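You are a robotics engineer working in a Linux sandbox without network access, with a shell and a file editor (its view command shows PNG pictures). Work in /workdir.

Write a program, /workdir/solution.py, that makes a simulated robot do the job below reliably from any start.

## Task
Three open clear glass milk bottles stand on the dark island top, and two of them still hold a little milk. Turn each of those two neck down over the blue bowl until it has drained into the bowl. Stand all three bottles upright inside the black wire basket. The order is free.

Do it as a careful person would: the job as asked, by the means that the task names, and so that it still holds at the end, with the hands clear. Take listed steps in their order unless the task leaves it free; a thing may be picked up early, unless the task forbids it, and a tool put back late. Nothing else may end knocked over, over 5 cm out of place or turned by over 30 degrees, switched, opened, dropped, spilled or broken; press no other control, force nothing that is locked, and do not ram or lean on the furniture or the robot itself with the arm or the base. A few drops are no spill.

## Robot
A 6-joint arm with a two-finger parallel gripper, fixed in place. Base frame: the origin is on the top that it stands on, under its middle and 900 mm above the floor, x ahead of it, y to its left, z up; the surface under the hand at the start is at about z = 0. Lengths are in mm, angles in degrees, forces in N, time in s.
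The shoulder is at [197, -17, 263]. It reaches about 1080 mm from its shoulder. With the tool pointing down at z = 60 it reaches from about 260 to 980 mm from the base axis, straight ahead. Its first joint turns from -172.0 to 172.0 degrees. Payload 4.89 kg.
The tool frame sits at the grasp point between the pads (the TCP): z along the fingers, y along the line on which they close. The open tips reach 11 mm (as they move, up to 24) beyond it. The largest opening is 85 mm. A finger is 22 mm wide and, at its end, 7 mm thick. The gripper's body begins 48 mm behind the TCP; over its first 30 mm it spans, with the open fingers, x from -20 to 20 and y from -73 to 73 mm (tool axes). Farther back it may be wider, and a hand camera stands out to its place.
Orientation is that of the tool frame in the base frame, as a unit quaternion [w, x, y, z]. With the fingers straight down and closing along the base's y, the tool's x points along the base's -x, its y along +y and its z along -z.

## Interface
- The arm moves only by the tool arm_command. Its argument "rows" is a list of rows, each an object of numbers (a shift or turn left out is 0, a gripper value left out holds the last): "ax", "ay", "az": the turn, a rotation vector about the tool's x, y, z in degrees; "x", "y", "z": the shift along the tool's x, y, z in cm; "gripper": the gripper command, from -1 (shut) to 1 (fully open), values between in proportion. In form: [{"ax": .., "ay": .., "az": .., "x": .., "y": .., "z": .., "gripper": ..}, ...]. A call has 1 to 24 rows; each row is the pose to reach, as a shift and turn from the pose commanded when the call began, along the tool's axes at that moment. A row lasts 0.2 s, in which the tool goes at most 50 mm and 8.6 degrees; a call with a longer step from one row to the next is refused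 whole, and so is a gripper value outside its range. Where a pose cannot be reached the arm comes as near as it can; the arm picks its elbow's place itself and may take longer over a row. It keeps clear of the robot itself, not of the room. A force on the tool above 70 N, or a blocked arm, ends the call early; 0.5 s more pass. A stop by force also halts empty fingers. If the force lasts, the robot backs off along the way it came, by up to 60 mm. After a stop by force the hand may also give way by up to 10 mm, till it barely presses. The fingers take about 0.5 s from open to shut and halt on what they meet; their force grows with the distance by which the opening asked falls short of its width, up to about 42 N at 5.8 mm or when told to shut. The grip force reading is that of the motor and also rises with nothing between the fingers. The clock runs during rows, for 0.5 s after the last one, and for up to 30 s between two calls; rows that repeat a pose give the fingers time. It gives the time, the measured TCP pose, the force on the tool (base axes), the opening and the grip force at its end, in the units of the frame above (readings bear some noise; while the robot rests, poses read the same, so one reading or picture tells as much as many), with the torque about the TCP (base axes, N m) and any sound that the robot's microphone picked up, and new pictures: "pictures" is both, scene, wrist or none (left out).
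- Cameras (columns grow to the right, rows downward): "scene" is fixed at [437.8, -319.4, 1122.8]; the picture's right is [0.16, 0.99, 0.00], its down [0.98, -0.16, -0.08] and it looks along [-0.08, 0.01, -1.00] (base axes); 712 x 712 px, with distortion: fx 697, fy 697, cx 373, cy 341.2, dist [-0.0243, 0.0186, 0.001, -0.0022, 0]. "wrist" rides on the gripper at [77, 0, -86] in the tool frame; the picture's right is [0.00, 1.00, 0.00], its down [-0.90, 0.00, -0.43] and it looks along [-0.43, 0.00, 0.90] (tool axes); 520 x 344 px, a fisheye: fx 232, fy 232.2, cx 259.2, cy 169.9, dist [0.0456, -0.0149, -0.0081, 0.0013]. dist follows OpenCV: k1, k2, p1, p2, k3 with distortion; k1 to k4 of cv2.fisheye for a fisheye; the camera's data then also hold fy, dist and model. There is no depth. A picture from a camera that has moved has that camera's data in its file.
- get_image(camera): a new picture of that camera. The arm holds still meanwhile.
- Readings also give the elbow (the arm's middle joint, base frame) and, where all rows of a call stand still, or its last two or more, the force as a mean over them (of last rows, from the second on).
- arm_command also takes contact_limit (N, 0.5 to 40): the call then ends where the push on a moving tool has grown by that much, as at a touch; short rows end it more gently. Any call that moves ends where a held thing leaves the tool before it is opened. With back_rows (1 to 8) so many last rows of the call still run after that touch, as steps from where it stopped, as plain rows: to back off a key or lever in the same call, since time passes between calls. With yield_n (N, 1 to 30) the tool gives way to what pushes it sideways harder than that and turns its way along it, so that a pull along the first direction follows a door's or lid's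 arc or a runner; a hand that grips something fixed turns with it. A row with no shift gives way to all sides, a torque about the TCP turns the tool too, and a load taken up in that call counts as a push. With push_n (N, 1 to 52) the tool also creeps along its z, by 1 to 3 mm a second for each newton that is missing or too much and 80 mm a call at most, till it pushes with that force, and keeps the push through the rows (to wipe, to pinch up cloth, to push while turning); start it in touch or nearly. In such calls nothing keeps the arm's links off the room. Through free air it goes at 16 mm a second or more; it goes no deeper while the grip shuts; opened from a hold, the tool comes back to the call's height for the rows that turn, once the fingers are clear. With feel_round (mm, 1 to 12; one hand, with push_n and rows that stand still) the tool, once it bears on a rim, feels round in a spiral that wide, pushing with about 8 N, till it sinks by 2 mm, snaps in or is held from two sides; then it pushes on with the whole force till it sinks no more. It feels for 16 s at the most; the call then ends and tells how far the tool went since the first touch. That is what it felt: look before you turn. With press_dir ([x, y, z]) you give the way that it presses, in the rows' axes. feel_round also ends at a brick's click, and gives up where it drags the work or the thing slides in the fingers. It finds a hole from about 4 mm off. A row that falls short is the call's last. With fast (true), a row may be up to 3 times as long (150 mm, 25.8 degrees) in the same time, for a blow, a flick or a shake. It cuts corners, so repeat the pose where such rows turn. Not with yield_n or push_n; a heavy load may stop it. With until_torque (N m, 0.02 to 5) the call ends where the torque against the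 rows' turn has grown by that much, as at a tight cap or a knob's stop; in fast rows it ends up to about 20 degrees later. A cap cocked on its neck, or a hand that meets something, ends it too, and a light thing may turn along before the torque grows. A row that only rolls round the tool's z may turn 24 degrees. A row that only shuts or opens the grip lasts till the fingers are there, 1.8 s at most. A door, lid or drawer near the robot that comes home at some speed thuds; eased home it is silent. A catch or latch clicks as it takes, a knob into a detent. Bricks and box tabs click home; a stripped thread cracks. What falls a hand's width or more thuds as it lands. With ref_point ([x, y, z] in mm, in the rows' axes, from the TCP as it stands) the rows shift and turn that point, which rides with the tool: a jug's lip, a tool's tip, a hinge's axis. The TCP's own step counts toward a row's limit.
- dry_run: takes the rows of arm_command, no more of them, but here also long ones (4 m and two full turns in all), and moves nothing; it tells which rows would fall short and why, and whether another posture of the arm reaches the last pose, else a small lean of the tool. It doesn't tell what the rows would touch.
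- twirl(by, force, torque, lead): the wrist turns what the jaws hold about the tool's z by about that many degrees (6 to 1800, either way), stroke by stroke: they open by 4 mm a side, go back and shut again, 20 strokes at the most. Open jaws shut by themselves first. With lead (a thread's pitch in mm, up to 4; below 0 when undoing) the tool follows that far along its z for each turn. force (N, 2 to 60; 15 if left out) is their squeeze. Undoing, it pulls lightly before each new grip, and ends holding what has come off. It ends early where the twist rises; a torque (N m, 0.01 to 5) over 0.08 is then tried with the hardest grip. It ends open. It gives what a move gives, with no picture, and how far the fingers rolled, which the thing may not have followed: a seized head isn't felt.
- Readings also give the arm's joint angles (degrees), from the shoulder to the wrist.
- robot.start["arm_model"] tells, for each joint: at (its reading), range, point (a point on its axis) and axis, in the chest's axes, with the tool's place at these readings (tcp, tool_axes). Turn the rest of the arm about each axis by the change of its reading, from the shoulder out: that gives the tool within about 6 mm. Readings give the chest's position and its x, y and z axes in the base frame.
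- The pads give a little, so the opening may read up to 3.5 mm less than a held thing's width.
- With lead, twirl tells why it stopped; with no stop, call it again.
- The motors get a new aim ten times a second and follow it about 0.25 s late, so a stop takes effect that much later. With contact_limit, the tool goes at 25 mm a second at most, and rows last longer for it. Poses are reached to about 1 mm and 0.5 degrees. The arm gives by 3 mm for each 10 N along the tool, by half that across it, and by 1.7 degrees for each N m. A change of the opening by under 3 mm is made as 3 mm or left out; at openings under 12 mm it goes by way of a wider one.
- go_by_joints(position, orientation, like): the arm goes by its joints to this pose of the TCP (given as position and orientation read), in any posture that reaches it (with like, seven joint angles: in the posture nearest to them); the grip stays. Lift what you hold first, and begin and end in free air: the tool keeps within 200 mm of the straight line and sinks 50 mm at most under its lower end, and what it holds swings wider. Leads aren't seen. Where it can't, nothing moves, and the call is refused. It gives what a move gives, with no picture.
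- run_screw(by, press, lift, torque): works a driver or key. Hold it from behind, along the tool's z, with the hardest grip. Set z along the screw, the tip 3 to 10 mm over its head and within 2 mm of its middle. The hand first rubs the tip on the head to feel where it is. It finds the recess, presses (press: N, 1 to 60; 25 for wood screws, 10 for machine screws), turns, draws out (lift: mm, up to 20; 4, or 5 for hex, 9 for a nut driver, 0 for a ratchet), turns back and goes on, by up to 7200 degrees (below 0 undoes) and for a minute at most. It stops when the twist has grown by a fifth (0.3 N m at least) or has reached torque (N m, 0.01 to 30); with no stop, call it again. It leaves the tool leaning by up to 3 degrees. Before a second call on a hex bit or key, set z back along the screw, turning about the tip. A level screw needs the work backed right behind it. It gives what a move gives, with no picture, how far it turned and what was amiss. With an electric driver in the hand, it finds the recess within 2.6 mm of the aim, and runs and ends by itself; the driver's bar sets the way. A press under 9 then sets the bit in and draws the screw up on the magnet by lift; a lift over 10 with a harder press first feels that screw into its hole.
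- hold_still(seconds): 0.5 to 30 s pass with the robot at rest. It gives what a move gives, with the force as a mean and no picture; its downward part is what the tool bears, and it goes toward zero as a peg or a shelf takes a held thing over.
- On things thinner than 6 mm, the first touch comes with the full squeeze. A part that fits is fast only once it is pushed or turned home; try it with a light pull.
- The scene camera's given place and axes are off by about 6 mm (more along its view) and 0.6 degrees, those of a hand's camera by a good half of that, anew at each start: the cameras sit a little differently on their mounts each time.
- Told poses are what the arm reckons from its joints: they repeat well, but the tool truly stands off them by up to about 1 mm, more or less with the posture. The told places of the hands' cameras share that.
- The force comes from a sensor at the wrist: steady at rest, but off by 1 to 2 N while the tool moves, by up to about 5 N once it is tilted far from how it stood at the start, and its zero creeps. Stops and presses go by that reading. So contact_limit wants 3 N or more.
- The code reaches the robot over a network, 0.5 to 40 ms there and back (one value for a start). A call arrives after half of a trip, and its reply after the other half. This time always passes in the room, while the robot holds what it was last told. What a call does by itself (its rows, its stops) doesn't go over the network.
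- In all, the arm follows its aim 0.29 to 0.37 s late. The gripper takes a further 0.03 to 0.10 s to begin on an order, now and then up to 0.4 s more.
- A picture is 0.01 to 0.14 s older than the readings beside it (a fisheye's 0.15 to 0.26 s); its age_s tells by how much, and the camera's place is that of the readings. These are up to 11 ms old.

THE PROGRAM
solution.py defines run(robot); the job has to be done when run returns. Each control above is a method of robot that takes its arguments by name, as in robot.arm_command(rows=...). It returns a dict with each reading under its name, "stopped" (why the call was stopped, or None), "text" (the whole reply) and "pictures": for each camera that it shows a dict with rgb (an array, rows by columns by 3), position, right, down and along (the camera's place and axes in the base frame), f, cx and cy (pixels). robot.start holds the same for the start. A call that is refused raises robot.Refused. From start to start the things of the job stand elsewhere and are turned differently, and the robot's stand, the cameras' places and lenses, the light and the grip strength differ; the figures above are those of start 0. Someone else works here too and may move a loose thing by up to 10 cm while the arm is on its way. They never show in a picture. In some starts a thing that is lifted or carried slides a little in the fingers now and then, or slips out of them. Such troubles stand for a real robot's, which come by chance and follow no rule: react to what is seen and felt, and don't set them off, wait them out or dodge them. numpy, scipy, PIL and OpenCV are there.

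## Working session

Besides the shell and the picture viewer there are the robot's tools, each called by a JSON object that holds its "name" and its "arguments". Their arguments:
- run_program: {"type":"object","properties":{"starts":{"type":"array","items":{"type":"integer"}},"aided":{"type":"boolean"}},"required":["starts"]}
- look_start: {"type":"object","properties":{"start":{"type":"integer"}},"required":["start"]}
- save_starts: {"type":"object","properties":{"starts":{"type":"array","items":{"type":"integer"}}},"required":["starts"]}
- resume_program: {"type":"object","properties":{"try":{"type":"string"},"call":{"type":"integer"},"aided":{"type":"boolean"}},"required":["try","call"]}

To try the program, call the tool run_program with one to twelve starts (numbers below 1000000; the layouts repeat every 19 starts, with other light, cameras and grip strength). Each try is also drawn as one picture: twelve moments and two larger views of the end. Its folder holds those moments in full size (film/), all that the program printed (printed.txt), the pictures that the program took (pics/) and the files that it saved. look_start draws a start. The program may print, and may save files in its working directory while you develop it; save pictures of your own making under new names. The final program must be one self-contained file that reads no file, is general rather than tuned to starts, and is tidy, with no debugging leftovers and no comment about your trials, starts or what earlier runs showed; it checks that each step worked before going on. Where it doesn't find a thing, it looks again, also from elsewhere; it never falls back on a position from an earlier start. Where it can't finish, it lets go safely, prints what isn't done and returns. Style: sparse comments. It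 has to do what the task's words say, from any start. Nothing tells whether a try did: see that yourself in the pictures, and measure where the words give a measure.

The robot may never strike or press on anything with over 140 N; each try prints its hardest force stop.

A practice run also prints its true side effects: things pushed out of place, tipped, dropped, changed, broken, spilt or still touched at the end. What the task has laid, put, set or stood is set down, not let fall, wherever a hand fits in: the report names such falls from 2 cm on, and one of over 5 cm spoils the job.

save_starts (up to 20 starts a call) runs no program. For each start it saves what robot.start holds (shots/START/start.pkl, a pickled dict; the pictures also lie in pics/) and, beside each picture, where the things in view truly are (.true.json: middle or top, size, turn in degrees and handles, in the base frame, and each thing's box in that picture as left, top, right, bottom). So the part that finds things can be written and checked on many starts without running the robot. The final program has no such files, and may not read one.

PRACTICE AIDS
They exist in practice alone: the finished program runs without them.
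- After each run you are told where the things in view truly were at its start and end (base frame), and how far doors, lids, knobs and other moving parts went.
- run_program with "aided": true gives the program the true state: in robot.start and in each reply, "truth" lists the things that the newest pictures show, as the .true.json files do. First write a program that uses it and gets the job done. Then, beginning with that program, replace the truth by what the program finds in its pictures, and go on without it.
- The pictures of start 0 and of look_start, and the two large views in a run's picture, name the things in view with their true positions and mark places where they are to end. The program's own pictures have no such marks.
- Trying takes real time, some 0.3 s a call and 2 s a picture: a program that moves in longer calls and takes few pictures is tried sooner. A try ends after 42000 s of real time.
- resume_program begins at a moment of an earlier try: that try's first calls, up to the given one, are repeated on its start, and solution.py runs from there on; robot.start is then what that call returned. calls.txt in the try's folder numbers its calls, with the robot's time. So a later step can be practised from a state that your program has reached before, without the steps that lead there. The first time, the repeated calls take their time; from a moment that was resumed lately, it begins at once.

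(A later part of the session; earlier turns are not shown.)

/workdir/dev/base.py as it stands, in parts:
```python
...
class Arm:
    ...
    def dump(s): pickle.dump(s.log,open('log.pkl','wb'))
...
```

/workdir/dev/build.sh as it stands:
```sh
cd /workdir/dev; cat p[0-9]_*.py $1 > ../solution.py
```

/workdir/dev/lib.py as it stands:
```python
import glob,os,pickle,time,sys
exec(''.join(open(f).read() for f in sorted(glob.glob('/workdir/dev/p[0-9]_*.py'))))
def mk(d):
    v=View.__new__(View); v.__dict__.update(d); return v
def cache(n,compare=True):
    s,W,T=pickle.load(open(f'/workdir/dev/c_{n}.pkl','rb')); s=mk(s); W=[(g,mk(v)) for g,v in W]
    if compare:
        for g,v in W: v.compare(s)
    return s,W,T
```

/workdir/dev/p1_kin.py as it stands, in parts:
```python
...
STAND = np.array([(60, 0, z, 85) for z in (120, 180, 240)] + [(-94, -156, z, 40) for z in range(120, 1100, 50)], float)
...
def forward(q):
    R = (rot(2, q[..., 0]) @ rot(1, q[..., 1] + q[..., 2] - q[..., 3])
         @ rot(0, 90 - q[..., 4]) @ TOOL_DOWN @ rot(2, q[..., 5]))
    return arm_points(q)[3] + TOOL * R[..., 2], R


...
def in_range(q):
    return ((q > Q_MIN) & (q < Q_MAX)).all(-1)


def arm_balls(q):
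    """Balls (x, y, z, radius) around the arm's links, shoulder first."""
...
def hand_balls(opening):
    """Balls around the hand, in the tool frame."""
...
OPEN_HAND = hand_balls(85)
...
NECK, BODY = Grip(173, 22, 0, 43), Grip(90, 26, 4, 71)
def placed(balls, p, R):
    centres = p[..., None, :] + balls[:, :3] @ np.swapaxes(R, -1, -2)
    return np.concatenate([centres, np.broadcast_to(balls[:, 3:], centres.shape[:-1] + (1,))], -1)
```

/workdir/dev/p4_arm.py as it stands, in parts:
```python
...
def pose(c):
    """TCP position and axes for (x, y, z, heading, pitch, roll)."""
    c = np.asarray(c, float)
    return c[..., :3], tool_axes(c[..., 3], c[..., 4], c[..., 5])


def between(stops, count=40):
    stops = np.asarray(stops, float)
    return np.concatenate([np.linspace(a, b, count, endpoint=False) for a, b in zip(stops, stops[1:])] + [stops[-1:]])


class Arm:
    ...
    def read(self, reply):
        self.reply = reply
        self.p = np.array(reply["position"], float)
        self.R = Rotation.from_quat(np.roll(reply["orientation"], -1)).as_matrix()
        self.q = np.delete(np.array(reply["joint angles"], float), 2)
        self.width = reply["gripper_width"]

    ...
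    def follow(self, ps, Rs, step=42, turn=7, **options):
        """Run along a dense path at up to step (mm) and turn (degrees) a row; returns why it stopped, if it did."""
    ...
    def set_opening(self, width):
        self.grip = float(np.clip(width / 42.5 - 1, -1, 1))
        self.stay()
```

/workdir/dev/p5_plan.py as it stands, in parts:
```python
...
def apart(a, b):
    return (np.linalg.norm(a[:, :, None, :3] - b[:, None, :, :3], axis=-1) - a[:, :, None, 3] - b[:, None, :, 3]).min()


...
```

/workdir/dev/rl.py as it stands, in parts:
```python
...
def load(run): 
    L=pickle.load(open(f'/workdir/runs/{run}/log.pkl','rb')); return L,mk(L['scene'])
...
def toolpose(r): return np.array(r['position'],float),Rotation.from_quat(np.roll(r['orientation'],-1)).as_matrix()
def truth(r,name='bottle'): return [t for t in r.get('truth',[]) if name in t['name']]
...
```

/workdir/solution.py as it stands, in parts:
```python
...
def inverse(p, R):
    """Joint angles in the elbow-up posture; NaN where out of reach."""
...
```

{"name": "run_program", "arguments": {"starts": [1,3,5,11,4], "aided": true}}

```text
start 1: the program ran to its end; ended at 203 s after 71 calls; force stops 0; side effects: milk bottle tipped; milk bottle was dropped, not set down; picture: runs/012_start1/film.png
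truly, at the start (base frame, mm): capped milk bottle middle [270.0, 184.0, 95.0], turned 141.0 degrees; soup bowl middle [205.0, 347.0, 30.0], turned -135.0 degrees; wire basket top [575.0, -248.0, 4.0], turned -141.0 degrees; capped milk bottle middle [498.0, 139.0, 95.0], turned 42.0 degrees; capped milk bottle middle [454.0, 274.0, 95.0], turned 48.0 degrees; jar lid middle [452.0, 481.0, 99.0], turned -135.0 degrees; batter bowl middle [290.0, 559.0, 46.0], turned -135.0 degrees; egg middle [64.0, 393.0, 36.0], turned -131.0 degrees; milk jug middle [97.0, 208.0, 60.0], turned -55.0 degrees; egg middle [30.0, 354.0, 36.0], turned -131.0 degrees; empty jar middle [452.0, 481.0, 52.0], turned -135.0 degrees; egg middle [25.0, 428.0, 36.0], turned -131.0 degrees; egg middle [-9.0, 388.0, 36.0], turned -131.0 degrees; small egg rack middle [11.0, 371.0, 18.0], turned -131.0 degrees
truly, at the end (base frame, mm): capped milk bottle middle [270.0, 184.0, 95.0], turned 141.0 degrees; soup bowl middle [205.0, 347.0, 30.0], turned -135.0 degrees; wire basket top [575.0, -248.0, 4.0], turned -141.0 degrees; capped milk bottle middle [498.0, 139.0, 95.0], turned 42.0 degrees; capped milk bottle middle [217.0, -87.0, 34.0], turned 43.0 degrees; milk jug middle [97.0, 208.0, 60.0], turned -55.0 degrees; jar lid middle [452.0, 481.0, 99.0], turned -135.0 degrees; dish cloth middle [403.0, -53.0, 1.0], its own corners [[396.0, 99.0, 2.0], [255.0, -54.0, 1.0], [409.0, -196.0, 1.0], [549.0, -43.0, 2.0]], 100% lying open; empty jar middle [452.0, 481.0, 52.0], turned -135.0 degrees; breakfast cup middle [621.0, 276.0, 33.0], turned -155.0 degrees
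truly, parts that move: pepper mill top turns from 0 (shut) to 360 (open) degrees: -0 at the start, -0 to -0 on the way, -0 at the end; hob front right knob turns from 0 (shut) to 160 (open) degrees: 0 at the start, 0 to 0 on the way, 0 at the end

start 3: the program ran to its end; ended at 89 s after 28 calls; force stops 0; side effects: none; picture: runs/012_start3/film.png
truly, at the start (base frame, mm): capped milk bottle middle [346.0, -218.0, 95.0], turned -2.0 degrees; soup bowl middle [381.0, -21.0, 30.0], turned -84.0 degrees; wire basket top [325.0, -610.0, 4.0], turned -180.0 degrees; capped milk bottle middle [406.0, -309.0, 95.0], turned 89.0 degrees; capped milk bottle middle [657.0, -136.0, 95.0], turned -175.0 degrees; preserve jar middle [540.0, -450.0, 46.0], turned -110.0 degrees; wire basket middle [325.0, -610.0, 52.0], turned -180.0 degrees; breakfast cup middle [643.0, -424.0, 33.0], turned -165.0 degrees; dish cloth middle [248.0, -372.0, 1.0], its own corners [[350.0, -260.0, 3.0], [142.0, -269.0, 1.0], [150.0, -478.0, 1.0], [358.0, -469.0, 2.0]], 100% lying open; breakfast cup middle [634.0, -294.0, 33.0], turned 160.0 degrees
truly, at the end (base frame, mm): capped milk bottle middle [346.0, -218.0, 95.0], turned -2.0 degrees; soup bowl middle [381.0, -21.0, 30.0], turned -84.0 degrees; wire basket top [325.0, -610.0, 4.0], turned -180.0 degrees; capped milk bottle middle [406.0, -309.0, 95.0], turned 89.0 degrees; capped milk bottle middle [657.0, -136.0, 95.0], turned -175.0 degrees; dish cloth middle [248.0, -372.0, 1.0], its own corners [[350.0, -260.0, 3.0], [142.0, -269.0, 1.0], [150.0, -478.0, 1.0], [358.0, -469.0, 2.0]], 100% lying open; wire basket middle [325.0, -610.0, 52.0], turned -180.0 degrees
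truly, parts that move: pepper mill top turns from 0 (shut) to 360 (open) degrees: -0 at the start, -0 to -0 on the way, -0 at the end

start 5: the program ran to its end; ended at 534 s after 230 calls; force stops 0; side effects: none; picture: runs/012_start5/film.png
truly, at the start (base frame, mm): capped milk bottle middle [400.0, -200.0, 95.0], turned -180.0 degrees; soup bowl middle [381.0, -30.0, 30.0], turned 4.0 degrees; wire basket top [237.0, -668.0, 4.0], turned -178.0 degrees; capped milk bottle middle [470.0, -350.0, 95.0], turned -180.0 degrees; capped milk bottle middle [513.0, -123.0, 95.0], turned 9.0 degrees; preserve jar middle [540.0, -500.0, 46.0], turned -110.0 degrees; dish cloth middle [248.0, -422.0, 1.0], its own corners [[350.0, -310.0, 3.0], [142.0, -319.0, 1.0], [150.0, -528.0, 1.0], [358.0, -519.0, 2.0]], 100% lying open
truly, at the end (base frame, mm): capped milk bottle middle [400.0, -200.0, 95.0], turned -180.0 degrees; soup bowl middle [424.0, 53.0, 30.0], turned 4.0 degrees; wire basket top [237.0, -668.0, 4.0], turned -178.0 degrees; capped milk bottle middle [497.0, -102.0, 95.0], turned 16.0 degrees; jar lid middle [660.0, -80.0, 99.0], turned -180.0 degrees; empty jar middle [660.0, -80.0, 52.0], turned -180.0 degrees; batter bowl middle [600.0, 90.0, 46.0], turned -180.0 degrees
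truly, parts that move: pepper mill top turns from 0 (shut) to 360 (open) degrees: -0 at the start, -0 to -0 on the way, -0 at the end

start 11: the program ran to its end; ended at 515 s after 230 calls; force stops 0; side effects: none; picture: runs/012_start11/film.png
truly, at the start (base frame, mm): capped milk bottle middle [375.0, -85.0, 95.0], turned -89.0 degrees; soup bowl middle [390.0, 50.0, 30.0], turned -180.0 degrees; wire basket top [325.0, -610.0, 4.0], turned -180.0 degrees; capped milk bottle middle [421.0, -340.0, 95.0], turned 2.0 degrees; capped milk bottle middle [581.0, -136.0, 95.0], turned -5.0 degrees; batter bowl middle [600.0, 140.0, 46.0], turned -180.0 degrees; jar lid middle [660.0, -30.0, 99.0], turned -180.0 degrees; empty jar middle [660.0, -30.0, 52.0], turned -180.0 degrees; egg middle [324.0, 183.0, 36.0], turned -176.0 degrees; egg middle [320.0, 235.0, 36.0], turned -176.0 degrees
truly, at the end (base frame, mm): capped milk bottle middle [375.0, -85.0, 95.0], turned -89.0 degrees; soup bowl middle [390.0, 50.0, 30.0], turned -180.0 degrees; wire basket top [325.0, -610.0, 4.0], turned -180.0 degrees; capped milk bottle middle [590.0, -104.0, 95.0], turned 7.0 degrees; jar lid middle [660.0, -30.0, 99.0], turned -180.0 degrees; empty jar middle [660.0, -30.0, 52.0], turned -180.0 degrees; breakfast cup middle [634.0, -294.0, 33.0], turned 160.0 degrees; batter bowl middle [600.0, 140.0, 46.0], turned -180.0 degrees
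truly, parts that move: pepper mill top turns from 0 (shut) to 360 (open) degrees: -0 at the start, -0 to -0 on the way, -0 at the end

start 4: the program ran to its end; ended at 578 s after 248 calls; force stops 0; side effects: none; picture: runs/012_start4/film.png
truly, at the start (base frame, mm): capped milk bottle middle [568.0, -66.0, 95.0], turned -90.0 degrees; soup bowl middle [416.0, -195.0, 30.0], turned 61.0 degrees; wire basket top [325.0, -660.0, 4.0], turned -180.0 degrees; capped milk bottle middle [427.0, -400.0, 95.0], turned -177.0 degrees; capped milk bottle middle [591.0, -181.0, 95.0], turned -180.0 degrees; jar lid middle [660.0, -80.0, 99.0], turned -180.0 degrees; empty jar middle [660.0, -80.0, 52.0], turned -180.0 degrees; batter bowl middle [600.0, 90.0, 46.0], turned -180.0 degrees
truly, at the end (base frame, mm): capped milk bottle middle [568.0, -66.0, 95.0], turned -90.0 degrees; soup bowl middle [416.0, -195.0, 30.0], turned 61.0 degrees; wire basket top [325.0, -660.0, 4.0], turned -180.0 degrees; capped milk bottle middle [427.0, -400.0, 95.0], turned -177.0 degrees; capped milk bottle middle [591.0, -171.0, 95.0], turned -174.0 degrees; jar lid middle [660.0, -80.0, 99.0], turned -180.0 degrees; empty jar middle [660.0, -80.0, 52.0], turned -180.0 degrees; breakfast cup middle [634.0, -344.0, 33.0], turned 160.0 degrees; batter bowl middle [600.0, 90.0, 46.0], turned -180.0 degrees
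truly, parts that move: pepper mill top turns from 0 (shut) to 360 (open) degrees: -0 at the start, -0 to -0 on the way, -0 at the end
```

```bash
cd /workdir/runs; cat 012_start*/notes.txt
```

```text
z90 g26 s4 h307 shut:[-1,0,-1] w72.0 t-0 yaw11 f25.2 lift:[-0,-0,-0] w72.0 t-0 p20:[-1,-1,-1] w72.0 t0 r90:[0,0,-1] w72.0 t0 r165:[-0,0,-0] w72.0 t0 back:[-1,-1,-1] w72.0 t1 touch185 ^^^^^^^^^^^^^^^^^^^^^^^^^^^^^^^^^^^^^^^^^^^^^^
  File "solution.py", line 819, in move
    raise Trouble(f"the arm did not get there ({stopped})")
<run_path>.Trouble: the arm did not get there (None)


z90 g26 s4 h73 shut:[1,0,-1] w71.8 t-0 yaw13 f23.1 lift:[0,-0,-0] w71.8 t-0 p20:[1,-0,-1] w71.8 t0 r90:[0,0,-1] w71.8 t0 r165:[1,-0,-1] w71.8 t-0 back:[1,0,-1] w71.0 t-0 touch1 moved1 
z90 g26 s4 h73 shut:[0,-0,-0] w71.0 t-0 yaw15 f22.9 lift:[1,-0,-0] w70.7 t-0 p20:[1,0,-1] w69.2 t-0 r90:[0,-0,-2] w69.2 t-0 r165:[1,0,-1] w69.2 t0 back:[1,-0,-2] w69.2 t-0 touch1 moved0 
z80 g26 s4 h73 shut:[1,0,-1] w68.8 t-0 yaw20 f22.9 lift:[1,-1,-1] w68.8 t-0 p20:[1,-0,-2] w67.7 t-5 r90:[0,0,-3] w67.7 t-2 r165:[1,0,-3] w67.7 t-5 back:[0,0,-2] w67.7 t5 touch5 moved9 
z100 g26 s4 h74 shut:[0,-0,-0] w68.5 t-0 yaw22 f22.8 lift:[-0,-0,0] w68.5 t-0 p20:[1,-0,-2] w68.1 t-3 r90:[0,-0,-1] w68.1 t-2 r165:[1,0,-2] w68.1 t-3 back:[1,0,-2] w68.1 t3 touch4 moved6 
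z90 g26 s-3 h75 shut:[1,0,-0] w67.7 t-1 yaw22 f23.0 lift:[0,0,0] w67.7 t-0 p20:[-0,-0,-0] w68.1 t0 r90:[1,-0,-2] w68.1 t-1 r165:[-0,-1,-3] w68.1 t-1 back:[1,-1,-3] w68.1 t4 touch12 moved16 
z90 g32 s4 h77 shut:[1,0,-1] w68.1 t-0 yaw21 f22.9 lift:[1,-0,-20] w68.5 t-0 p20:[1,1,-19] w68.5 t0 r90:[1,0,-19] w68.5 t0 r165:[1,-0,-20] w68.5 t0 back:[1,0,-20] w68.5 t-0 touch19 moved0 
skip 90 15 
z80 g26 s-3 h69 shut:[0,0,-1] w70.7 t-0 yaw30 f22.8 lift:[-0,1,-1] w70.7 t-0 p20:[-0,0,-1] w70.7 t-0 r90:[-0,0,-0] w70.7 t0 r165:[0,1,-1] w70.7 t0 back:[1,0,-1] w69.9 t-0 touch1 moved1
 arm"))
                       ^^^^^^^^^^^^^^^
  File "solution.py", line 819, in move
    raise Trouble(f"the arm did not get there ({stopped})")
<run_path>.Trouble: the arm did not get there (None)


z90 g26 s4 h77 shut:[1,0,-0] w71.3 t-0 yaw14 f44.8 lift:[1,-0,0] w71.3 t-0 p20:[1,0,0] w71.3 t0 r90:[1,-0,-0] w71.3 t0 r165:[0,-0,1] w71.3 t-0 back:[1,-0,0] w71.3 t-0 touch0 moved0 
z90 g26 s4 h77 shut:[1,-0,-0] w71.3 t-0 yaw14 f44.6 lift:[0,-0,-19] w71.3 t-0 p20:[0,0,-19] w71.3 t0 r90:[1,-1,-18] w69.7 t-1 r165:[1,-1,-19] w69.7 t-1 back:[0,-0,-19] w69.7 t2 touch20 moved3 
z80 g26 s4 h69 shut:[2,0,-0] w68.8 t-0 yaw26 f43.7 lift:[1,0,0] w68.8 t-0 p20:[2,0,-0] w68.8 t0 r90:[1,-1,1] w68.8 t0 r165:[2,0,1] w68.8 t-0 back:[1,1,-0] w68.8 t-0 touch0 moved2 
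z100 g26 s4 h78 shut:[0,-1,-0] w70.4 t-0 yaw17 f44.4 lift:[0,-1,0] w70.4 t-0 p20:[0,-1,-1] w69.1 t0 r90:[0,-1,0] w69.1 t0 r165:[1,-0,-1] w68.0 t-1 back:[1,-1,-1] w68.0 t1 touch1 moved3 
z90 g26 s-3 h70 shut:[0,0,0] w70.7 t-0 yaw29 f44.4 lift:[0,-0,0] w70.7 t-0 p20:[0,-0,0] w70.4 t0 r90:[-0,0,0] w70.4 t0 r165:[-0,-0,1] w70.4 t-0 back:[0,0,0] w70.4 t-0 touch-0 moved0 
z90 g32 s4 h78 shut:[1,-0,-0] w68.0 t-0 yaw21 f44.6 lift:[1,-0,-1] w68.0 t-0 p20:[1,-0,-0] w68.0 t0 r90:[1,-0,-1] w68.0 t0 r165:[2,0,0] w68.0 t-0 back:[1,0,-3] w68.0 t1 touch4 moved4 
skip 90 15 
z80 g26 s-3 h70 shut:[1,-0,-0] w70.4 t-0 yaw30 f44.5 lift:[0,-0,-0] w70.4 t-0 p20:[-1,0,-0] w69.1 t0 r90:[-1,-1,-1] w69.1 t0 r165:[-1,0,1] w69.1 t1 back:[-1,0,-1] w69.1 t-0 touch1 moved1

z90 g26 s4 h129 shut:[1,0,-0] w70.4 t-0 yaw16 f24.2 lift:[1,0,-0] w70.4 t-0 p20:[1,-0,-1] w70.4 t-0 r90:[1,-0,-0] w70.4 t0 r165:[1,-0,-1] w70.4 t-0 back:[0,-0,-0] w70.4 t-0 touch0 moved1 
z90 g26 s4 h129 shut:[0,0,-0] w70.0 t-0 yaw17 f23.3 lift:[0,-0,0] w70.0 t-0 p20:[-0,-0,-1] w70.0 t-0 r90:[0,-1,0] w70.0 t0 r165:[0,-0,0] w70.0 t-0 back:[1,-0,-1] w70.0 t-0 touch0 moved0 
z80 g26 s4 h129 shut:[3,-0,-0] w69.2 t-0 yaw18 f23.8 lift:[3,-0,-1] w69.2 t-0 p20:[3,0,-1] w69.2 t-0 r90:[3,0,-0] w69.2 t0 r165:[4,0,0] w69.2 t-0 back:[3,-0,-0] w69.2 t-0 touch0 moved1 
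z100 g26 s4 h129 shut:[1,-0,-1] w69.2 t-0 yaw19 f23.3 lift:[2,-0,-1] w69.2 t-0 p20:[1,0,-0] w69.2 t-0 r90:[2,0,-0] w68.8 t-1 r165:[4,-1,-0] w68.4 t-11 back:[3,0,-1] w68.4 t12 touch6 moved21 
z90 g26 s-3 h131 shut:[1,0,0] w68.0 t-0 yaw21 f23.6 lift:[2,-0,0] w68.0 t-0 p20:[2,-0,-0] w68.0 t0 r90:[2,0,0] w68.0 t-0 r165:[2,-1,1] w68.0 t1 back:[2,-0,-0] w68.0 t-0 touch-0 moved1 
z90 g32 s4 h123 shut:[2,0,0] w70.8 t-0 yaw29 f24.0 lift:[2,1,0] w70.8 t-0 p20:[2,0,0] w70.8 t0 r90:[2,1,-0] w70.8 t0 r165:[2,1,-0] w70.4 t0 back:[1,0,-0] w70.4 t-0 touch-0 moved1 
skip 90 15 
z80 g26 s-3 h123 shut:[2,-0,-0] w70.0 t-0 yaw28 f23.5 lift:[1,0,-0] w70.0 t-0 p20:[1,0,-1] w70.0 t0 r90:[1,-0,-0] w70.0 t0 r165:[1,-0,1] w70.0 t-0 back:[1,-0,-0] w70.0 t-0 touch0 moved1
```

```bash
cd /workdir/dev; python - <<'E'
from rl import *
L=pickle.load(open('/workdir/runs/012_start1/log.pkl','rb'))
for l in L['looks']: r=l['reply']; print(l['tag'],r['clock'],r['position'],r['joint angles'],inverse(*toolpose(r)))
E
tail -12 ../runs/012_start1/calls.txt; tail -5 ../runs/012_start3/calls.txt; cat > ex9.py <<'E'
def run(robot):
    print(robot.start['text'][:1500])
E
cat ex9.py > ../solution.py
```

```text
hover 150.6 [452.3, 278.0, 240.6] [45.1, 19.8, 0.0, 117.6, 120.8, 152.9, -71.5] [ 45.1  19.7 117.5 120.6 152.8 -71.5]
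around 156.0 [452.1, 276.7, 90.5] [45.0, 39.5, 0.0, 119.9, 143.0, 153.0, -71.8] [ 45.   39.5 119.9 143.  153.  -71.8]
shut 158.7 [452.0, 276.8, 90.7] [45.0, 39.5, 0.0, 119.9, 142.8, 153.0, -71.6] [ 45.   39.4 119.9 142.7 153.  -71.4]
lift 161.5 [451.6, 276.7, 120.3] [45.0, 35.2, 0.0, 120.2, 138.9, 153.0, -71.6] [ 45.1  35.2 120.2 138.8 153.  -71.5]
p20 168.3 [451.7, 277.9, 430.1] [39.4, 0.3, 0.0, 101.4, 99.5, 133.9, -86.6] [ 39.4   0.3 101.5  99.6 134.  -86.6]
r90 176.6 [451.6, 278.6, 430.3] [45.1, 4.9, 0.0, 103.3, 91.8, 152.8, 18.3] [ 45.2   4.9 103.2  91.8 152.7  18.3]
r165 182.8 [452.1, 277.8, 431.0] [45.1, 4.8, 0.0, 103.3, 92.1, 152.8, 29.9] [ 45.1   4.7 103.4  92.2 152.9  29.8]
back 192.5 [451.8, 277.6, 430.9] [42.0, 11.2, 0.0, 89.0, 69.2, 141.6, -123.9] [  42.    11.2   88.9   69.2  141.6 -123.8]
60 176.6 s arm_command
61 178.7 s arm_command
62 179.6 s arm_command
63 181.9 s arm_command
64 182.8 s arm_command
65 187.1 s arm_command
66 191.4 s arm_command
67 192.5 s arm_command
68 196.2 s arm_command
69 198.5 s arm_command
70 199.6 s arm_command
71 202.9 s arm_command
24 66.7 s arm_command
25 67.6 s arm_command
26 70.3 s arm_command
27 71.3 s arm_command
28 89.1 s arm_command
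```

{"name": "resume_program", "arguments": {"try": "012_start3", "call": 28}}

```text
start 3: the program ran to its end; ended at 89 s after 0 calls; force stops 0; side effects: none; picture: runs/013_start3/film.png
truly, at the start (base frame, mm): capped milk bottle middle [346.0, -218.0, 95.0], turned -2.0 degrees; soup bowl middle [381.0, -21.0, 30.0], turned -84.0 degrees; wire basket top [325.0, -610.0, 4.0], turned -180.0 degrees; capped milk bottle middle [406.0, -309.0, 95.0], turned 89.0 degrees; capped milk bottle middle [657.0, -136.0, 95.0], turned -175.0 degrees; preserve jar middle [540.0, -450.0, 46.0], turned -110.0 degrees; wire basket middle [325.0, -610.0, 52.0], turned -180.0 degrees; breakfast cup middle [643.0, -424.0, 33.0], turned -165.0 degrees; dish cloth middle [248.0, -372.0, 1.0], its own corners [[350.0, -260.0, 3.0], [142.0, -269.0, 1.0], [150.0, -478.0, 1.0], [358.0, -469.0, 2.0]], 100% lying open; breakfast cup middle [634.0, -294.0, 33.0], turned 160.0 degrees
truly, at the end (base frame, mm): capped milk bottle middle [346.0, -218.0, 95.0], turned -2.0 degrees; soup bowl middle [381.0, -21.0, 30.0], turned -84.0 degrees; wire basket top [325.0, -610.0, 4.0], turned -180.0 degrees; capped milk bottle middle [406.0, -309.0, 95.0], turned 89.0 degrees; capped milk bottle middle [657.0, -136.0, 95.0], turned -175.0 degrees; dish cloth middle [248.0, -372.0, 1.0], its own corners [[350.0, -260.0, 3.0], [142.0, -269.0, 1.0], [150.0, -478.0, 1.0], [358.0, -469.0, 2.0]], 100% lying open; wire basket middle [325.0, -610.0, 52.0], turned -180.0 degrees
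truly, parts that move: pepper mill top turns from 0 (shut) to 360 (open) degrees: -0 at the start, -0 to -0 on the way, -0 at the end
clock: 89.1
position: [193.3, -324.1, 314.8]
orientation: [-0.101, 0.885, 0.287, 0.352]
ft_force: [-1.5, -0.7, 0.6]
moment: [0.05, -0.13, 0.01]
gripper_width: 85.3
finger_force: 0.0
joint angles: [-109.3, -7.4, 0.0, 117.2, 73.0, 65.9, 26.7]
elbow: [84.9, 49.9, 684.0]
out of reach, approached as far as the arm can: row 12 (row 12: the arm would meet the robot's body; short by 18.0 mm and 4.0 degrees)
joints allow a turn about the tool's z of: [140.0, -200.0]
chest position: [0.2, 0.0, 263.0]
chest axes: [[1.0, 0.0, 0.0], [0.0, 1.0, 0.0], [0.0, 0.0, 1.0]]
```

```bash
cd /workdir/dev; python - <<'E'
from rl import *
for q in ([45.1,4.8,103.3,92.1,152.8,29.9],[45.1,4.9,103.3,91.8,152.8,18.3],[-109.3,-7.4,117.2,73,65.9,26.7],[-97.2,-9.7,107.4,97.7,90,-97.2]):
    q=np.array(q); a=arm_balls(q); h=placed(OPEN_HAND,*forward(q))
    d=np.linalg.norm(h[:,None,:3]-a[None,:,:3],axis=-1)-h[:,None,3]-a[None,:,3]
    print(d[:9,19:35].min(1).round(),d[9:,19:35].min().round(),d[:9,19:35].argmin(1)+19,'post',apart(a[None,6:],STAND[None,3:]).round())
E
grep -rl "would meet\|out of reach" ../runs/*/printed.txt | head; grep -n "dry_run" *.py | head -5
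```

```text
[25. 19. 14. 10. -2. 74. 72. 35. 34.] 11.0 [31 32 32 33 34 30 31 31 31] post 150.0
[25. 19. 14. 10. -2. 80. 77. 21. 24.] 19.0 [31 32 32 33 34 30 31 31 31] post 150.0
[ 71.  48.  29.  16.  -2. 135. 120.  81.  80.] 114.0 [34 34 34 34 34 34 34 34 34] post 17.0
[ 71.  48.  29.  16.  -2. 114.  97. 111. 106.] 97.0 [34 34 34 34 34 34 34 32 33] post 56.0
../runs/013_start3/printed.txt
```

```bash
cd /workdir/dev; cat > ex9.py <<'E'
import pickle
def gaps(q, width=85):
    a = arm_balls(q); h = placed(hand_balls(width), *forward(q))
    return np.array([apart(h[None, 5:], a[None, 19:35]), apart(h[None], a[None, :19]), apart(a[None, 6:], STAND[None, 3:]), apart(np.vstack([a[19:], h])[None], STAND[None]), apart(a[None, 30:], a[None, :12])])
def run(robot):
    A = Arm(robot); rng = np.random.default_rng(int(abs(A.p[0]))); out = []
    A.follow(*forward(between([A.q, [-20, 5, 90, 95, 90, 0]])))
    for width in (85, 44):
        A.set_opening(width); n = 0
        while n < 160:
            c = np.r_[rng.uniform(150, 750), rng.uniform(-750, 500), rng.uniform(90, 450), rng.uniform(0, 360), rng.uniform(5, 65), rng.choice([0, rng.uniform(-170, 170)])]
            q = inverse(*pose(c))
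            if not in_range(q): continue
            g = gaps(q, width)
            if not -15 < g.min() < 30 or (g.argmin() == 0 and rng.random() < 0.6): continue
            n += 1
            qs = A.q + (q - A.q) * (1 - (1 - np.linspace(0, 1, 25)[1:, None]) ** 1.7)
            ps, Rs = forward(qs); p0, R0 = A.aim
            shifts, turns = (ps - p0) @ R0 / 10, Rotation.from_matrix(R0.T @ Rs).as_rotvec(degrees=True)
            rows = [dict(zip(("x", "y", "z", "ax", "ay", "az"), map(float, (*s, *t)))) for s, t in zip(shifts, turns)]
            try: r = robot.dry_run(rows=rows)
            except robot.Refused as e: r = dict(text='REFUSED ' + str(e))
            out.append((width, qs, r))
    pickle.dump(out, open('log.pkl', 'wb'))
E
sh build.sh ex9.py
```

```text
(no output)
```

{"name": "run_program", "arguments": {"starts": [0,1], "aided": true}}

```text
start 0: the program ran to its end; ended at 21 s after 323 calls; force stops 0; side effects: none; picture: runs/014_start0/film.png
truly, at the start (base frame, mm): capped milk bottle middle [383.0, -194.0, 95.0], turned -90.0 degrees; soup bowl middle [390.0, -35.0, 30.0], turned 106.0 degrees; wire basket top [325.0, -610.0, 4.0], turned -180.0 degrees; capped milk bottle middle [470.0, -300.0, 95.0], turned -180.0 degrees; capped milk bottle middle [541.0, -160.0, 95.0], turned 82.0 degrees; dish cloth middle [248.0, -372.0, 1.0], its own corners [[350.0, -260.0, 3.0], [142.0, -269.0, 1.0], [150.0, -478.0, 1.0], [358.0, -469.0, 2.0]], 100% lying open; wire basket middle [325.0, -610.0, 52.0], turned -180.0 degrees
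truly, at the end (base frame, mm): capped milk bottle middle [383.0, -194.0, 95.0], turned -90.0 degrees; soup bowl middle [390.0, -35.0, 30.0], turned 106.0 degrees; wire basket top [325.0, -610.0, 4.0], turned -180.0 degrees; capped milk bottle middle [470.0, -300.0, 95.0], turned -180.0 degrees; capped milk bottle middle [541.0, -160.0, 95.0], turned 82.0 degrees; jar lid middle [660.0, -30.0, 99.0], turned -180.0 degrees; empty jar middle [660.0, -30.0, 52.0], turned -180.0 degrees; batter bowl middle [600.0, 140.0, 46.0], turned -180.0 degrees

start 1: the program ran to its end; ended at 11 s after 323 calls; force stops 0; side effects: none; picture: runs/014_start1/film.png
truly, at the start (base frame, mm): capped milk bottle middle [270.0, 184.0, 95.0], turned 141.0 degrees; soup bowl middle [205.0, 347.0, 30.0], turned -135.0 degrees; wire basket top [575.0, -248.0, 4.0], turned -141.0 degrees; capped milk bottle middle [498.0, 139.0, 95.0], turned 42.0 degrees; capped milk bottle middle [454.0, 274.0, 95.0], turned 48.0 degrees; jar lid middle [452.0, 481.0, 99.0], turned -135.0 degrees; batter bowl middle [290.0, 559.0, 46.0], turned -135.0 degrees; egg middle [64.0, 393.0, 36.0], turned -131.0 degrees; milk jug middle [97.0, 208.0, 60.0], turned -55.0 degrees; egg middle [30.0, 354.0, 36.0], turned -131.0 degrees; empty jar middle [452.0, 481.0, 52.0], turned -135.0 degrees; egg middle [25.0, 428.0, 36.0], turned -131.0 degrees; egg middle [-9.0, 388.0, 36.0], turned -131.0 degrees; small egg rack middle [11.0, 371.0, 18.0], turned -131.0 degrees
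truly, at the end (base frame, mm): capped milk bottle middle [270.0, 184.0, 95.0], turned 141.0 degrees; soup bowl middle [205.0, 347.0, 30.0], turned -135.0 degrees; wire basket top [575.0, -248.0, 4.0], turned -141.0 degrees; capped milk bottle middle [498.0, 139.0, 95.0], turned 42.0 degrees; capped milk bottle middle [454.0, 274.0, 95.0], turned 48.0 degrees; preserve jar middle [665.0, 99.0, 46.0], turned -65.0 degrees; wire basket middle [575.0, -248.0, 52.0], turned -141.0 degrees
truly, parts that move: pepper mill top turns from 0 (shut) to 360 (open) degrees: -0 at the start, -0 to -0 on the way, -0 at the end
```

```bash
cd /workdir/dev; python - <<'E'
import pickle,glob
for f in sorted(glob.glob('/workdir/runs/014_start*/log.pkl')):
    O=pickle.load(open(f,'rb'))
    for w,qs,r in O[:5]: print(list(r.keys()), r['text'][:420])
E
```

```text
['stopped', 'text', 'every row is in reach', 'truth', 'pictures'] every row is in reach
['stopped', 'text', 'every row is in reach', 'truth', 'pictures'] every row is in reach
['stopped', 'text', 'every row is in reach', 'truth', 'pictures'] every row is in reach
['stopped', 'text', 'would fall short', 'truth', 'pictures'] would fall short: row 20, 21, 22, 23, 24 (row 20: the arm would meet the robot's body; short by 3.0 mm and 177.0 degrees; no clear posture reaches the last pose from here; it does with the tool turned by [-14.0, 4.0, 5.0] degrees about the base axes)
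['stopped', 'text', 'every row is in reach', 'truth', 'pictures'] every row is in reach
['stopped', 'text', 'every row is in reach', 'truth', 'pictures'] every row is in reach
['stopped', 'text', 'would fall short', 'truth', 'pictures'] would fall short: row 18, 19, 20, 21, 22, 23, 24 (row 18: joint 6 at its end (1 is at the shoulder); short by 4.0 mm and 72.0 degrees; another posture of the arm reaches the last pose)
['stopped', 'text', 'would fall short', 'truth', 'pictures'] would fall short: row 16, 17, 18, 19, 20, 21, 22, 23, 24 (row 16: joint 6 at its end (1 is at the shoulder); short by 5.0 mm and 56.0 degrees; another posture of the arm reaches the last pose)
['stopped', 'text', 'every row is in reach', 'truth', 'pictures'] every row is in reach
['stopped', 'text', 'every row is in reach', 'truth', 'pictures'] every row is in reach
```

```bash
cd /workdir/dev; cat > t12.py <<'E'
from rl import *
import re,collections
exec(open('ex9.py').read().split('def run')[0])
bad=[];ok=[];C=collections.Counter()
for f in sorted(glob.glob('/workdir/runs/014_start*/log.pkl')):
    for w,qs,r in pickle.load(open(f,'rb')):
        t=r['text']
        if t.startswith('every'): ok.append(np.r_[gaps(qs[-1],w),qs[-1]]); continue
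        m=re.search(r'\(row (\d+): ([^;]*);',t)
        if not m: C[t[:60]]+=1; continue
        k=int(m[1])-1; C[m[2]]+=1
        if 'meet' in m[2] or 'itself' in m[2]: bad.append((np.r_[gaps(qs[k],w),qs[k]],m[2][-14:],t.split('short by')[1][:22]))
print(C); ok=np.array(ok)
for j in range(5):
    print('gap',j,'ok lowest',np.sort(ok[ok[:,:5].argmin(1)==j,j])[:12],'n',(ok[:,:5].argmin(1)==j).sum())
    print('   bad highest',np.sort([b[0][j] for b in bad if b[0][:5].argmin()==j])[::-1][:14])
for b in sorted(bad,key=lambda b:-b[0][:5].min())[:22]: print(b[0].round(),b[1],b[2])
E
python t12.py
```

```text
Counter({"the arm would meet the robot's body": 104, 'joint 6 at its end (1 is at the shoulder)': 67, 'joint 3 at its end (1 is at the shoulder)': 1})
gap 0 ok lowest [-14.  -12.6 -12.  -11.8 -11.3 -11.1 -10.3 -10.   -9.5  -9.4  -9.2  -9. ] n 256
   bad highest [62.1 30.6 29.4 17.9 17.7 17.5 17.5 17.4 17.  16.7 16.5 14.7 14.6 14.2]
gap 1 ok lowest [-2.1  3.3  4.   5.2  7.3 15.8 16.8 18.8 23.8 24.  24.  24.4] n 16
   bad highest [27.4 22.4 19.2 17.1 15.8 15.1 14.8 14.3 12.9 12.3  9.   8.8  7.9  6. ]
gap 2 ok lowest [-14.8 -14.1 -13.9 -13.5 -13.1 -12.9 -10.6 -10.5  -9.7  -8.9  -8.5  -8.2] n 183
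   bad highest [60.8 26.5 22.  20.8 16.8 16.6 16.5 15.3 14.9 14.  13.9  6.6  3.  -0.2]
gap 3 ok lowest [-6.8  2.7  4.8 10.8 10.9 11.  14.  16.5 18.4 22.6 24.5 25.1] n 13
   bad highest [30.2 22.7  5.   4.2  1.2 -0.9 -5.  -9.5]
gap 4 ok lowest [] n 0
   bad highest []
[  62.  101.   83.   80.  171.   20.   -4.  133.   82.  121. -128.] e robot's body  9.0 mm and 188.0 degr
[ 89. 107.  61.  61. 125. -95.   6. 142. 106.  91. -67.] e robot's body  3.0 mm and 0.0 degree
[ 31. 257. 274. 308. 314. -38.  54.  78. 197. 137. 132.] e robot's body  1.0 mm and 72.0 degre
[  79.  110.   75.   30.  151.  -78.   26.  137.   93.   98. -149.] e robot's body  10.0 mm and 4.0 degre
[  29.  223.   58.   89.  118.   64.   -6.  143.  164.  140. -113.] e robot's body  4.0 mm and 91.0 degre
[ 77.  27. 141.  41.  83. -45. -20. 150.  98.  98. -60.] e robot's body  5.0 mm and 1.0 degree
[  97.  173.   27.   27.  225. -107.  -15.  119.   82.   66.   80.] e robot's body  3.0 mm and 1.0 degree
[ 75.  28. 159.  23. 105. -33.  18. 146.  92.  88.   1.] e robot's body  11.0 mm and 1.0 degre
[ 76.  22.  26.  26. 158. -99. -27. 136.  72.  84.   7.] e robot's body  4.0 mm and 1.0 degree
[  41.  311.   22.   61.  204.   67.  -10.  124.  130.  137. -104.] e robot's body  6.0 mm and 143.0 degr
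[  81.   33.   21.   21.  239. -108.  -12.  118.   31.   90.   32.] e robot's body  5.0 mm and 2.0 degree
[ 76.  19.  99.  80. 195.  -8. -40. 129.  57.  83.  11.] e robot's body  5.0 mm and 0.0 degree
[ 18. 350. 180. 216. 275. -43.  27.  96. 135. 150. -95.] e robot's body  6.0 mm and 2.0 degree
[ 18. 291. 175. 223. 201.  63.  34. 126. 162. 152. -91.] e robot's body  8.0 mm and 2.0 degree
[ 18. 324. 212. 297. 264.  39.  28. 105. 156. 152. -89.] e robot's body  9.0 mm and 2.0 degree
[ 18. 318. 132. 158. 207.  26.   3. 123. 131. 151. -95.] e robot's body  4.0 mm and 2.0 degree
[ 17. 230. 192. 145. 130. -17.  19. 141. 168. 154. -85.] e robot's body  4.0 mm and 1.0 degree
[ 95.  17. 165.  22. 110. -51.  28. 145.  92.  93.  87.] e robot's body  5.0 mm and 1.0 degree
[ 17. 349. 244. 295. 270.  13.  24.  99. 136. 152. -92.] e robot's body  4.0 mm and 2.0 degree
[  76.   42.   17.   17.  178. -109.   -4.  133.   60.   55.    9.] e robot's body  3.0 mm and 3.0 degree
[ 17. 316. 207. 242. 263. -44.  33. 106. 162. 150. -96.] e robot's body  8.0 mm and 2.0 degree
[  83.  167.   17.   17.  128. -108.    6.  141.  123.   70.   37.] e robot's body  7.0 mm and 3.0 degree
```

```bash
cd /workdir/dev; cat > t12.py <<'E'
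from rl import *
import re,collections
exec(open('ex9.py').read().split('def run')[0])
for f in sorted(glob.glob('/workdir/runs/014_start*/log.pkl')):
    bad=[];ok=[]
    for w,qs,r in pickle.load(open(f,'rb')):
        t=r['text']
        if t.startswith('every'): ok.append(np.r_[gaps(qs[-1],w),qs[-1],w]); continue
        m=re.search(r'\(row (\d+): ([^;]*); short by (\S+) mm and (\S+) deg',t)
        k=int(m[1])-1
        if 'meet' in m[2] and float(m[4])<8: bad.append(np.r_[gaps(qs[k],w),qs[k],w,forward(qs[k])[0]])
    ok=np.array(ok); bad=np.array(bad); print(f)
    for j in range(4):
        o=ok[ok[:,:5].argmin(1)==j]; b=bad[bad[:,:5].argmin(1)==j]
        print('gap',j,'ok',np.histogram(o[:,j],np.arange(-15,40,5))[0],'bad',np.histogram(b[:,j],np.arange(-15,40,5))[0])
    o=ok[(ok[:,:5].argmin(1)==2)&(ok[:,2]<-5)]; print('ok near post q1',o[:,5].round())
    b=bad[(bad[:,:5].argmin(1)==2)]; print('bad near post q1',b[:,5].round())
    o=ok[(ok[:,:5].argmin(1)==0)&(ok[:,0]<5)]; print('ok hand q5,q6',o[:14,9:11].round().tolist())
    b=bad[(bad[:,:5].argmin(1)==0)]; print('bad hand q5,q6',b[:24,[0,9,10]].round().tolist())
    print(bad[bad[:,:5].min(1)>20].round())
E
python t12.py
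```

```text
/workdir/runs/014_start0/log.pkl
gap 0 ok [ 6 13 16 11 10 21 23 15 22  0] bad [ 0  1  3  3  6 11  3  0  0  0]
gap 1 ok [0 0 1 1 1 0 2 2 2 0] bad [0 1 1 1 3 0 1 0 0 0]
gap 2 ok [ 6  5  7 15  6 12 15 14 11  0] bad [0 1 2 0 0 0 0 1 1 0]
gap 3 ok [0 0 0 1 0 3 1 2 2 0] bad [0 0 1 1 0 0 0 0 0 0]
ok near post q1 [  49. -107.   21. -115.   17. -106. -107. -110. -110. -107.   27.]
bad near post q1 [-109. -114. -107. -112. -108.]
ok hand q5,q6 [[148.0, -68.0], [139.0, -44.0], [135.0, -5.0], [151.0, -61.0], [136.0, -46.0], [147.0, -12.0], [139.0, -30.0], [151.0, -59.0], [142.0, -41.0], [135.0, -24.0], [141.0, -33.0], [144.0, -54.0], [144.0, -23.0], [138.0, -30.0]]
bad hand q5,q6 [[11.0, 151.0, -147.0], [14.0, 148.0, -144.0], [9.0, 162.0, -72.0], [11.0, 151.0, -147.0], [14.0, 150.0, -103.0], [13.0, 153.0, -94.0], [18.0, 150.0, -95.0], [8.0, 163.0, -74.0], [15.0, 156.0, -83.0], [7.0, 150.0, -128.0], [18.0, 152.0, -89.0], [12.0, 147.0, 59.0], [17.0, 150.0, -96.0], [10.0, 148.0, 49.0], [13.0, 147.0, -137.0], [13.0, 148.0, -140.0], [14.0, 150.0, -103.0], [1.0, 151.0, 16.0], [-4.0, 157.0, -127.0], [1.0, 157.0, -100.0], [5.0, 157.0, -91.0], [-0.0, 154.0, -116.0], [-7.0, 159.0, -123.0], [5.0, 156.0, -95.0]]
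[[  97.  173.   27.   27.  225. -107.  -15.  119.   82.   66.   80.   85.  201. -334.  334.]
 [  81.   33.   21.   21.  239. -108.  -12.  118.   31.   90.   32.   44.  162. -116.  411.]]
/workdir/runs/014_start1/log.pkl
gap 0 ok [ 2  4  4 16 10 24 14 28 17  0] bad [0 1 0 4 6 8 4 0 0 0]
gap 1 ok [0 0 0 1 1 0 1 2 2 0] bad [0 0 0 3 0 4 3 1 1 0]
gap 2 ok [ 2  2  8  7 12 16 14 16 15  0] bad [2 0 0 1 1 2 4 0 0 0]
gap 3 ok [0 1 0 1 0 1 1 0 0 0] bad [0 1 1 1 1 0 0 1 0 1]
ok near post q1 [16. 22. 23. 35.]
bad near post q1 [-109. -110. -110. -109. -108. -107. -109. -108. -110. -110.  -95.]
ok hand q5,q6 [[143.0, -14.0], [139.0, -57.0], [140.0, -27.0], [137.0, -44.0], [157.0, -70.0], [137.0, -40.0], [141.0, -62.0], [144.0, -26.0], [165.0, -60.0], [139.0, -26.0], [159.0, -67.0], [153.0, -133.0], [136.0, -45.0], [127.0, -21.0]]
bad hand q5,q6 [[11.0, 150.0, 73.0], [17.0, 152.0, -92.0], [10.0, 159.0, -73.0], [12.0, 148.0, -116.0], [10.0, 148.0, -126.0], [14.0, 152.0, -154.0], [18.0, 152.0, -91.0], [8.0, 149.0, -131.0], [13.0, 147.0, -137.0], [11.0, 148.0, -134.0], [3.0, 152.0, 52.0], [11.0, 148.0, -135.0], [2.0, 153.0, -133.0], [10.0, 148.0, -126.0], [9.0, 154.0, -96.0], [17.0, 154.0, -85.0], [8.0, 150.0, -117.0], [15.0, 153.0, -91.0], [18.0, 151.0, -95.0], [7.0, 161.0, -79.0], [3.0, 155.0, -103.0], [-7.0, 160.0, 52.0], [2.0, 155.0, 40.0]]
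[[  77.   27.  141.   41.   83.  -45.  -20.  150.   98.   98.  -60.   85.  214.  -13.  155.]
 [  76.   22.   26.   26.  158.  -99.  -27.  136.   72.   84.    7.   44.  199. -131.  260.]
 [  75.   28.  159.   23.  105.  -33.   18.  146.   92.   88.    1.   44.  173.   97.  119.]
 [  79.  110.   75.   30.  151.  -78.   26.  137.   93.   98. -149.   44.  183.  -88.   94.]
 [  89.  107.   61.   61.  125.  -95.    6.  142.  106.   91.  -67.   44.  174. -179.  109.]]
```

```bash
cd /workdir/dev
python - <<'E'
from rl import *
L=pickle.load(open('/workdir/runs/012_start5/log.pkl','rb'))
last=None
for i,l in enumerate(L['looks']):
    r=l['reply']; b=truth(r,'soup')
    if b and b[0]['centre']!=last: last=b[0]['centre']; print(i,l['tag'],r['clock'],r['position'],last, 'prev',L['looks'][i-1]['tag'],L['looks'][i-1]['reply']['clock'],L['looks'][i-1]['reply']['position'],bool(truth(L['looks'][i-1]['reply'],'soup')))
L=pickle.load(open('/workdir/runs/012_start11/log.pkl','rb'))
ims=[]
for i,l in enumerate(L['looks']):
    if l['grip'][:2] in((90,32),) or i<9:
        if l['tag'] in('hover','around','shut','lift','r90','back'):
            r=l['reply']; im=np.ascontiguousarray(r['pictures']['wrist']['rgb'][...,::-1]); cv2.putText(im,f"{i} {l['tag']} {l['grip']}",(5,338),0,0.6,(0,255,255),2); ims.append(im)
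ims=ims[:12]
cv2.imwrite('a.png',np.vstack([np.hstack(ims[i:i+3]) for i in range(0,len(ims),3)]))
E
ls ../runs/011_start3/pics | wc -l; ls ../runs/009_start3/pics | head -4
```

```text
0 hover 92.3 [516.2, -126.6, 239.9] [381.0, -30.0, 30.0] prev left 532.0 [496.1, -101.4, 239.6] True
37 around 351.4 [496.4, -103.0, 89.6] [424.0, 53.0, 30.0] prev hover 346.0 [497.1, -102.6, 240.0] True
120
000_scene.json
000_scene.png
000_wrist.json
000_wrist.png
```

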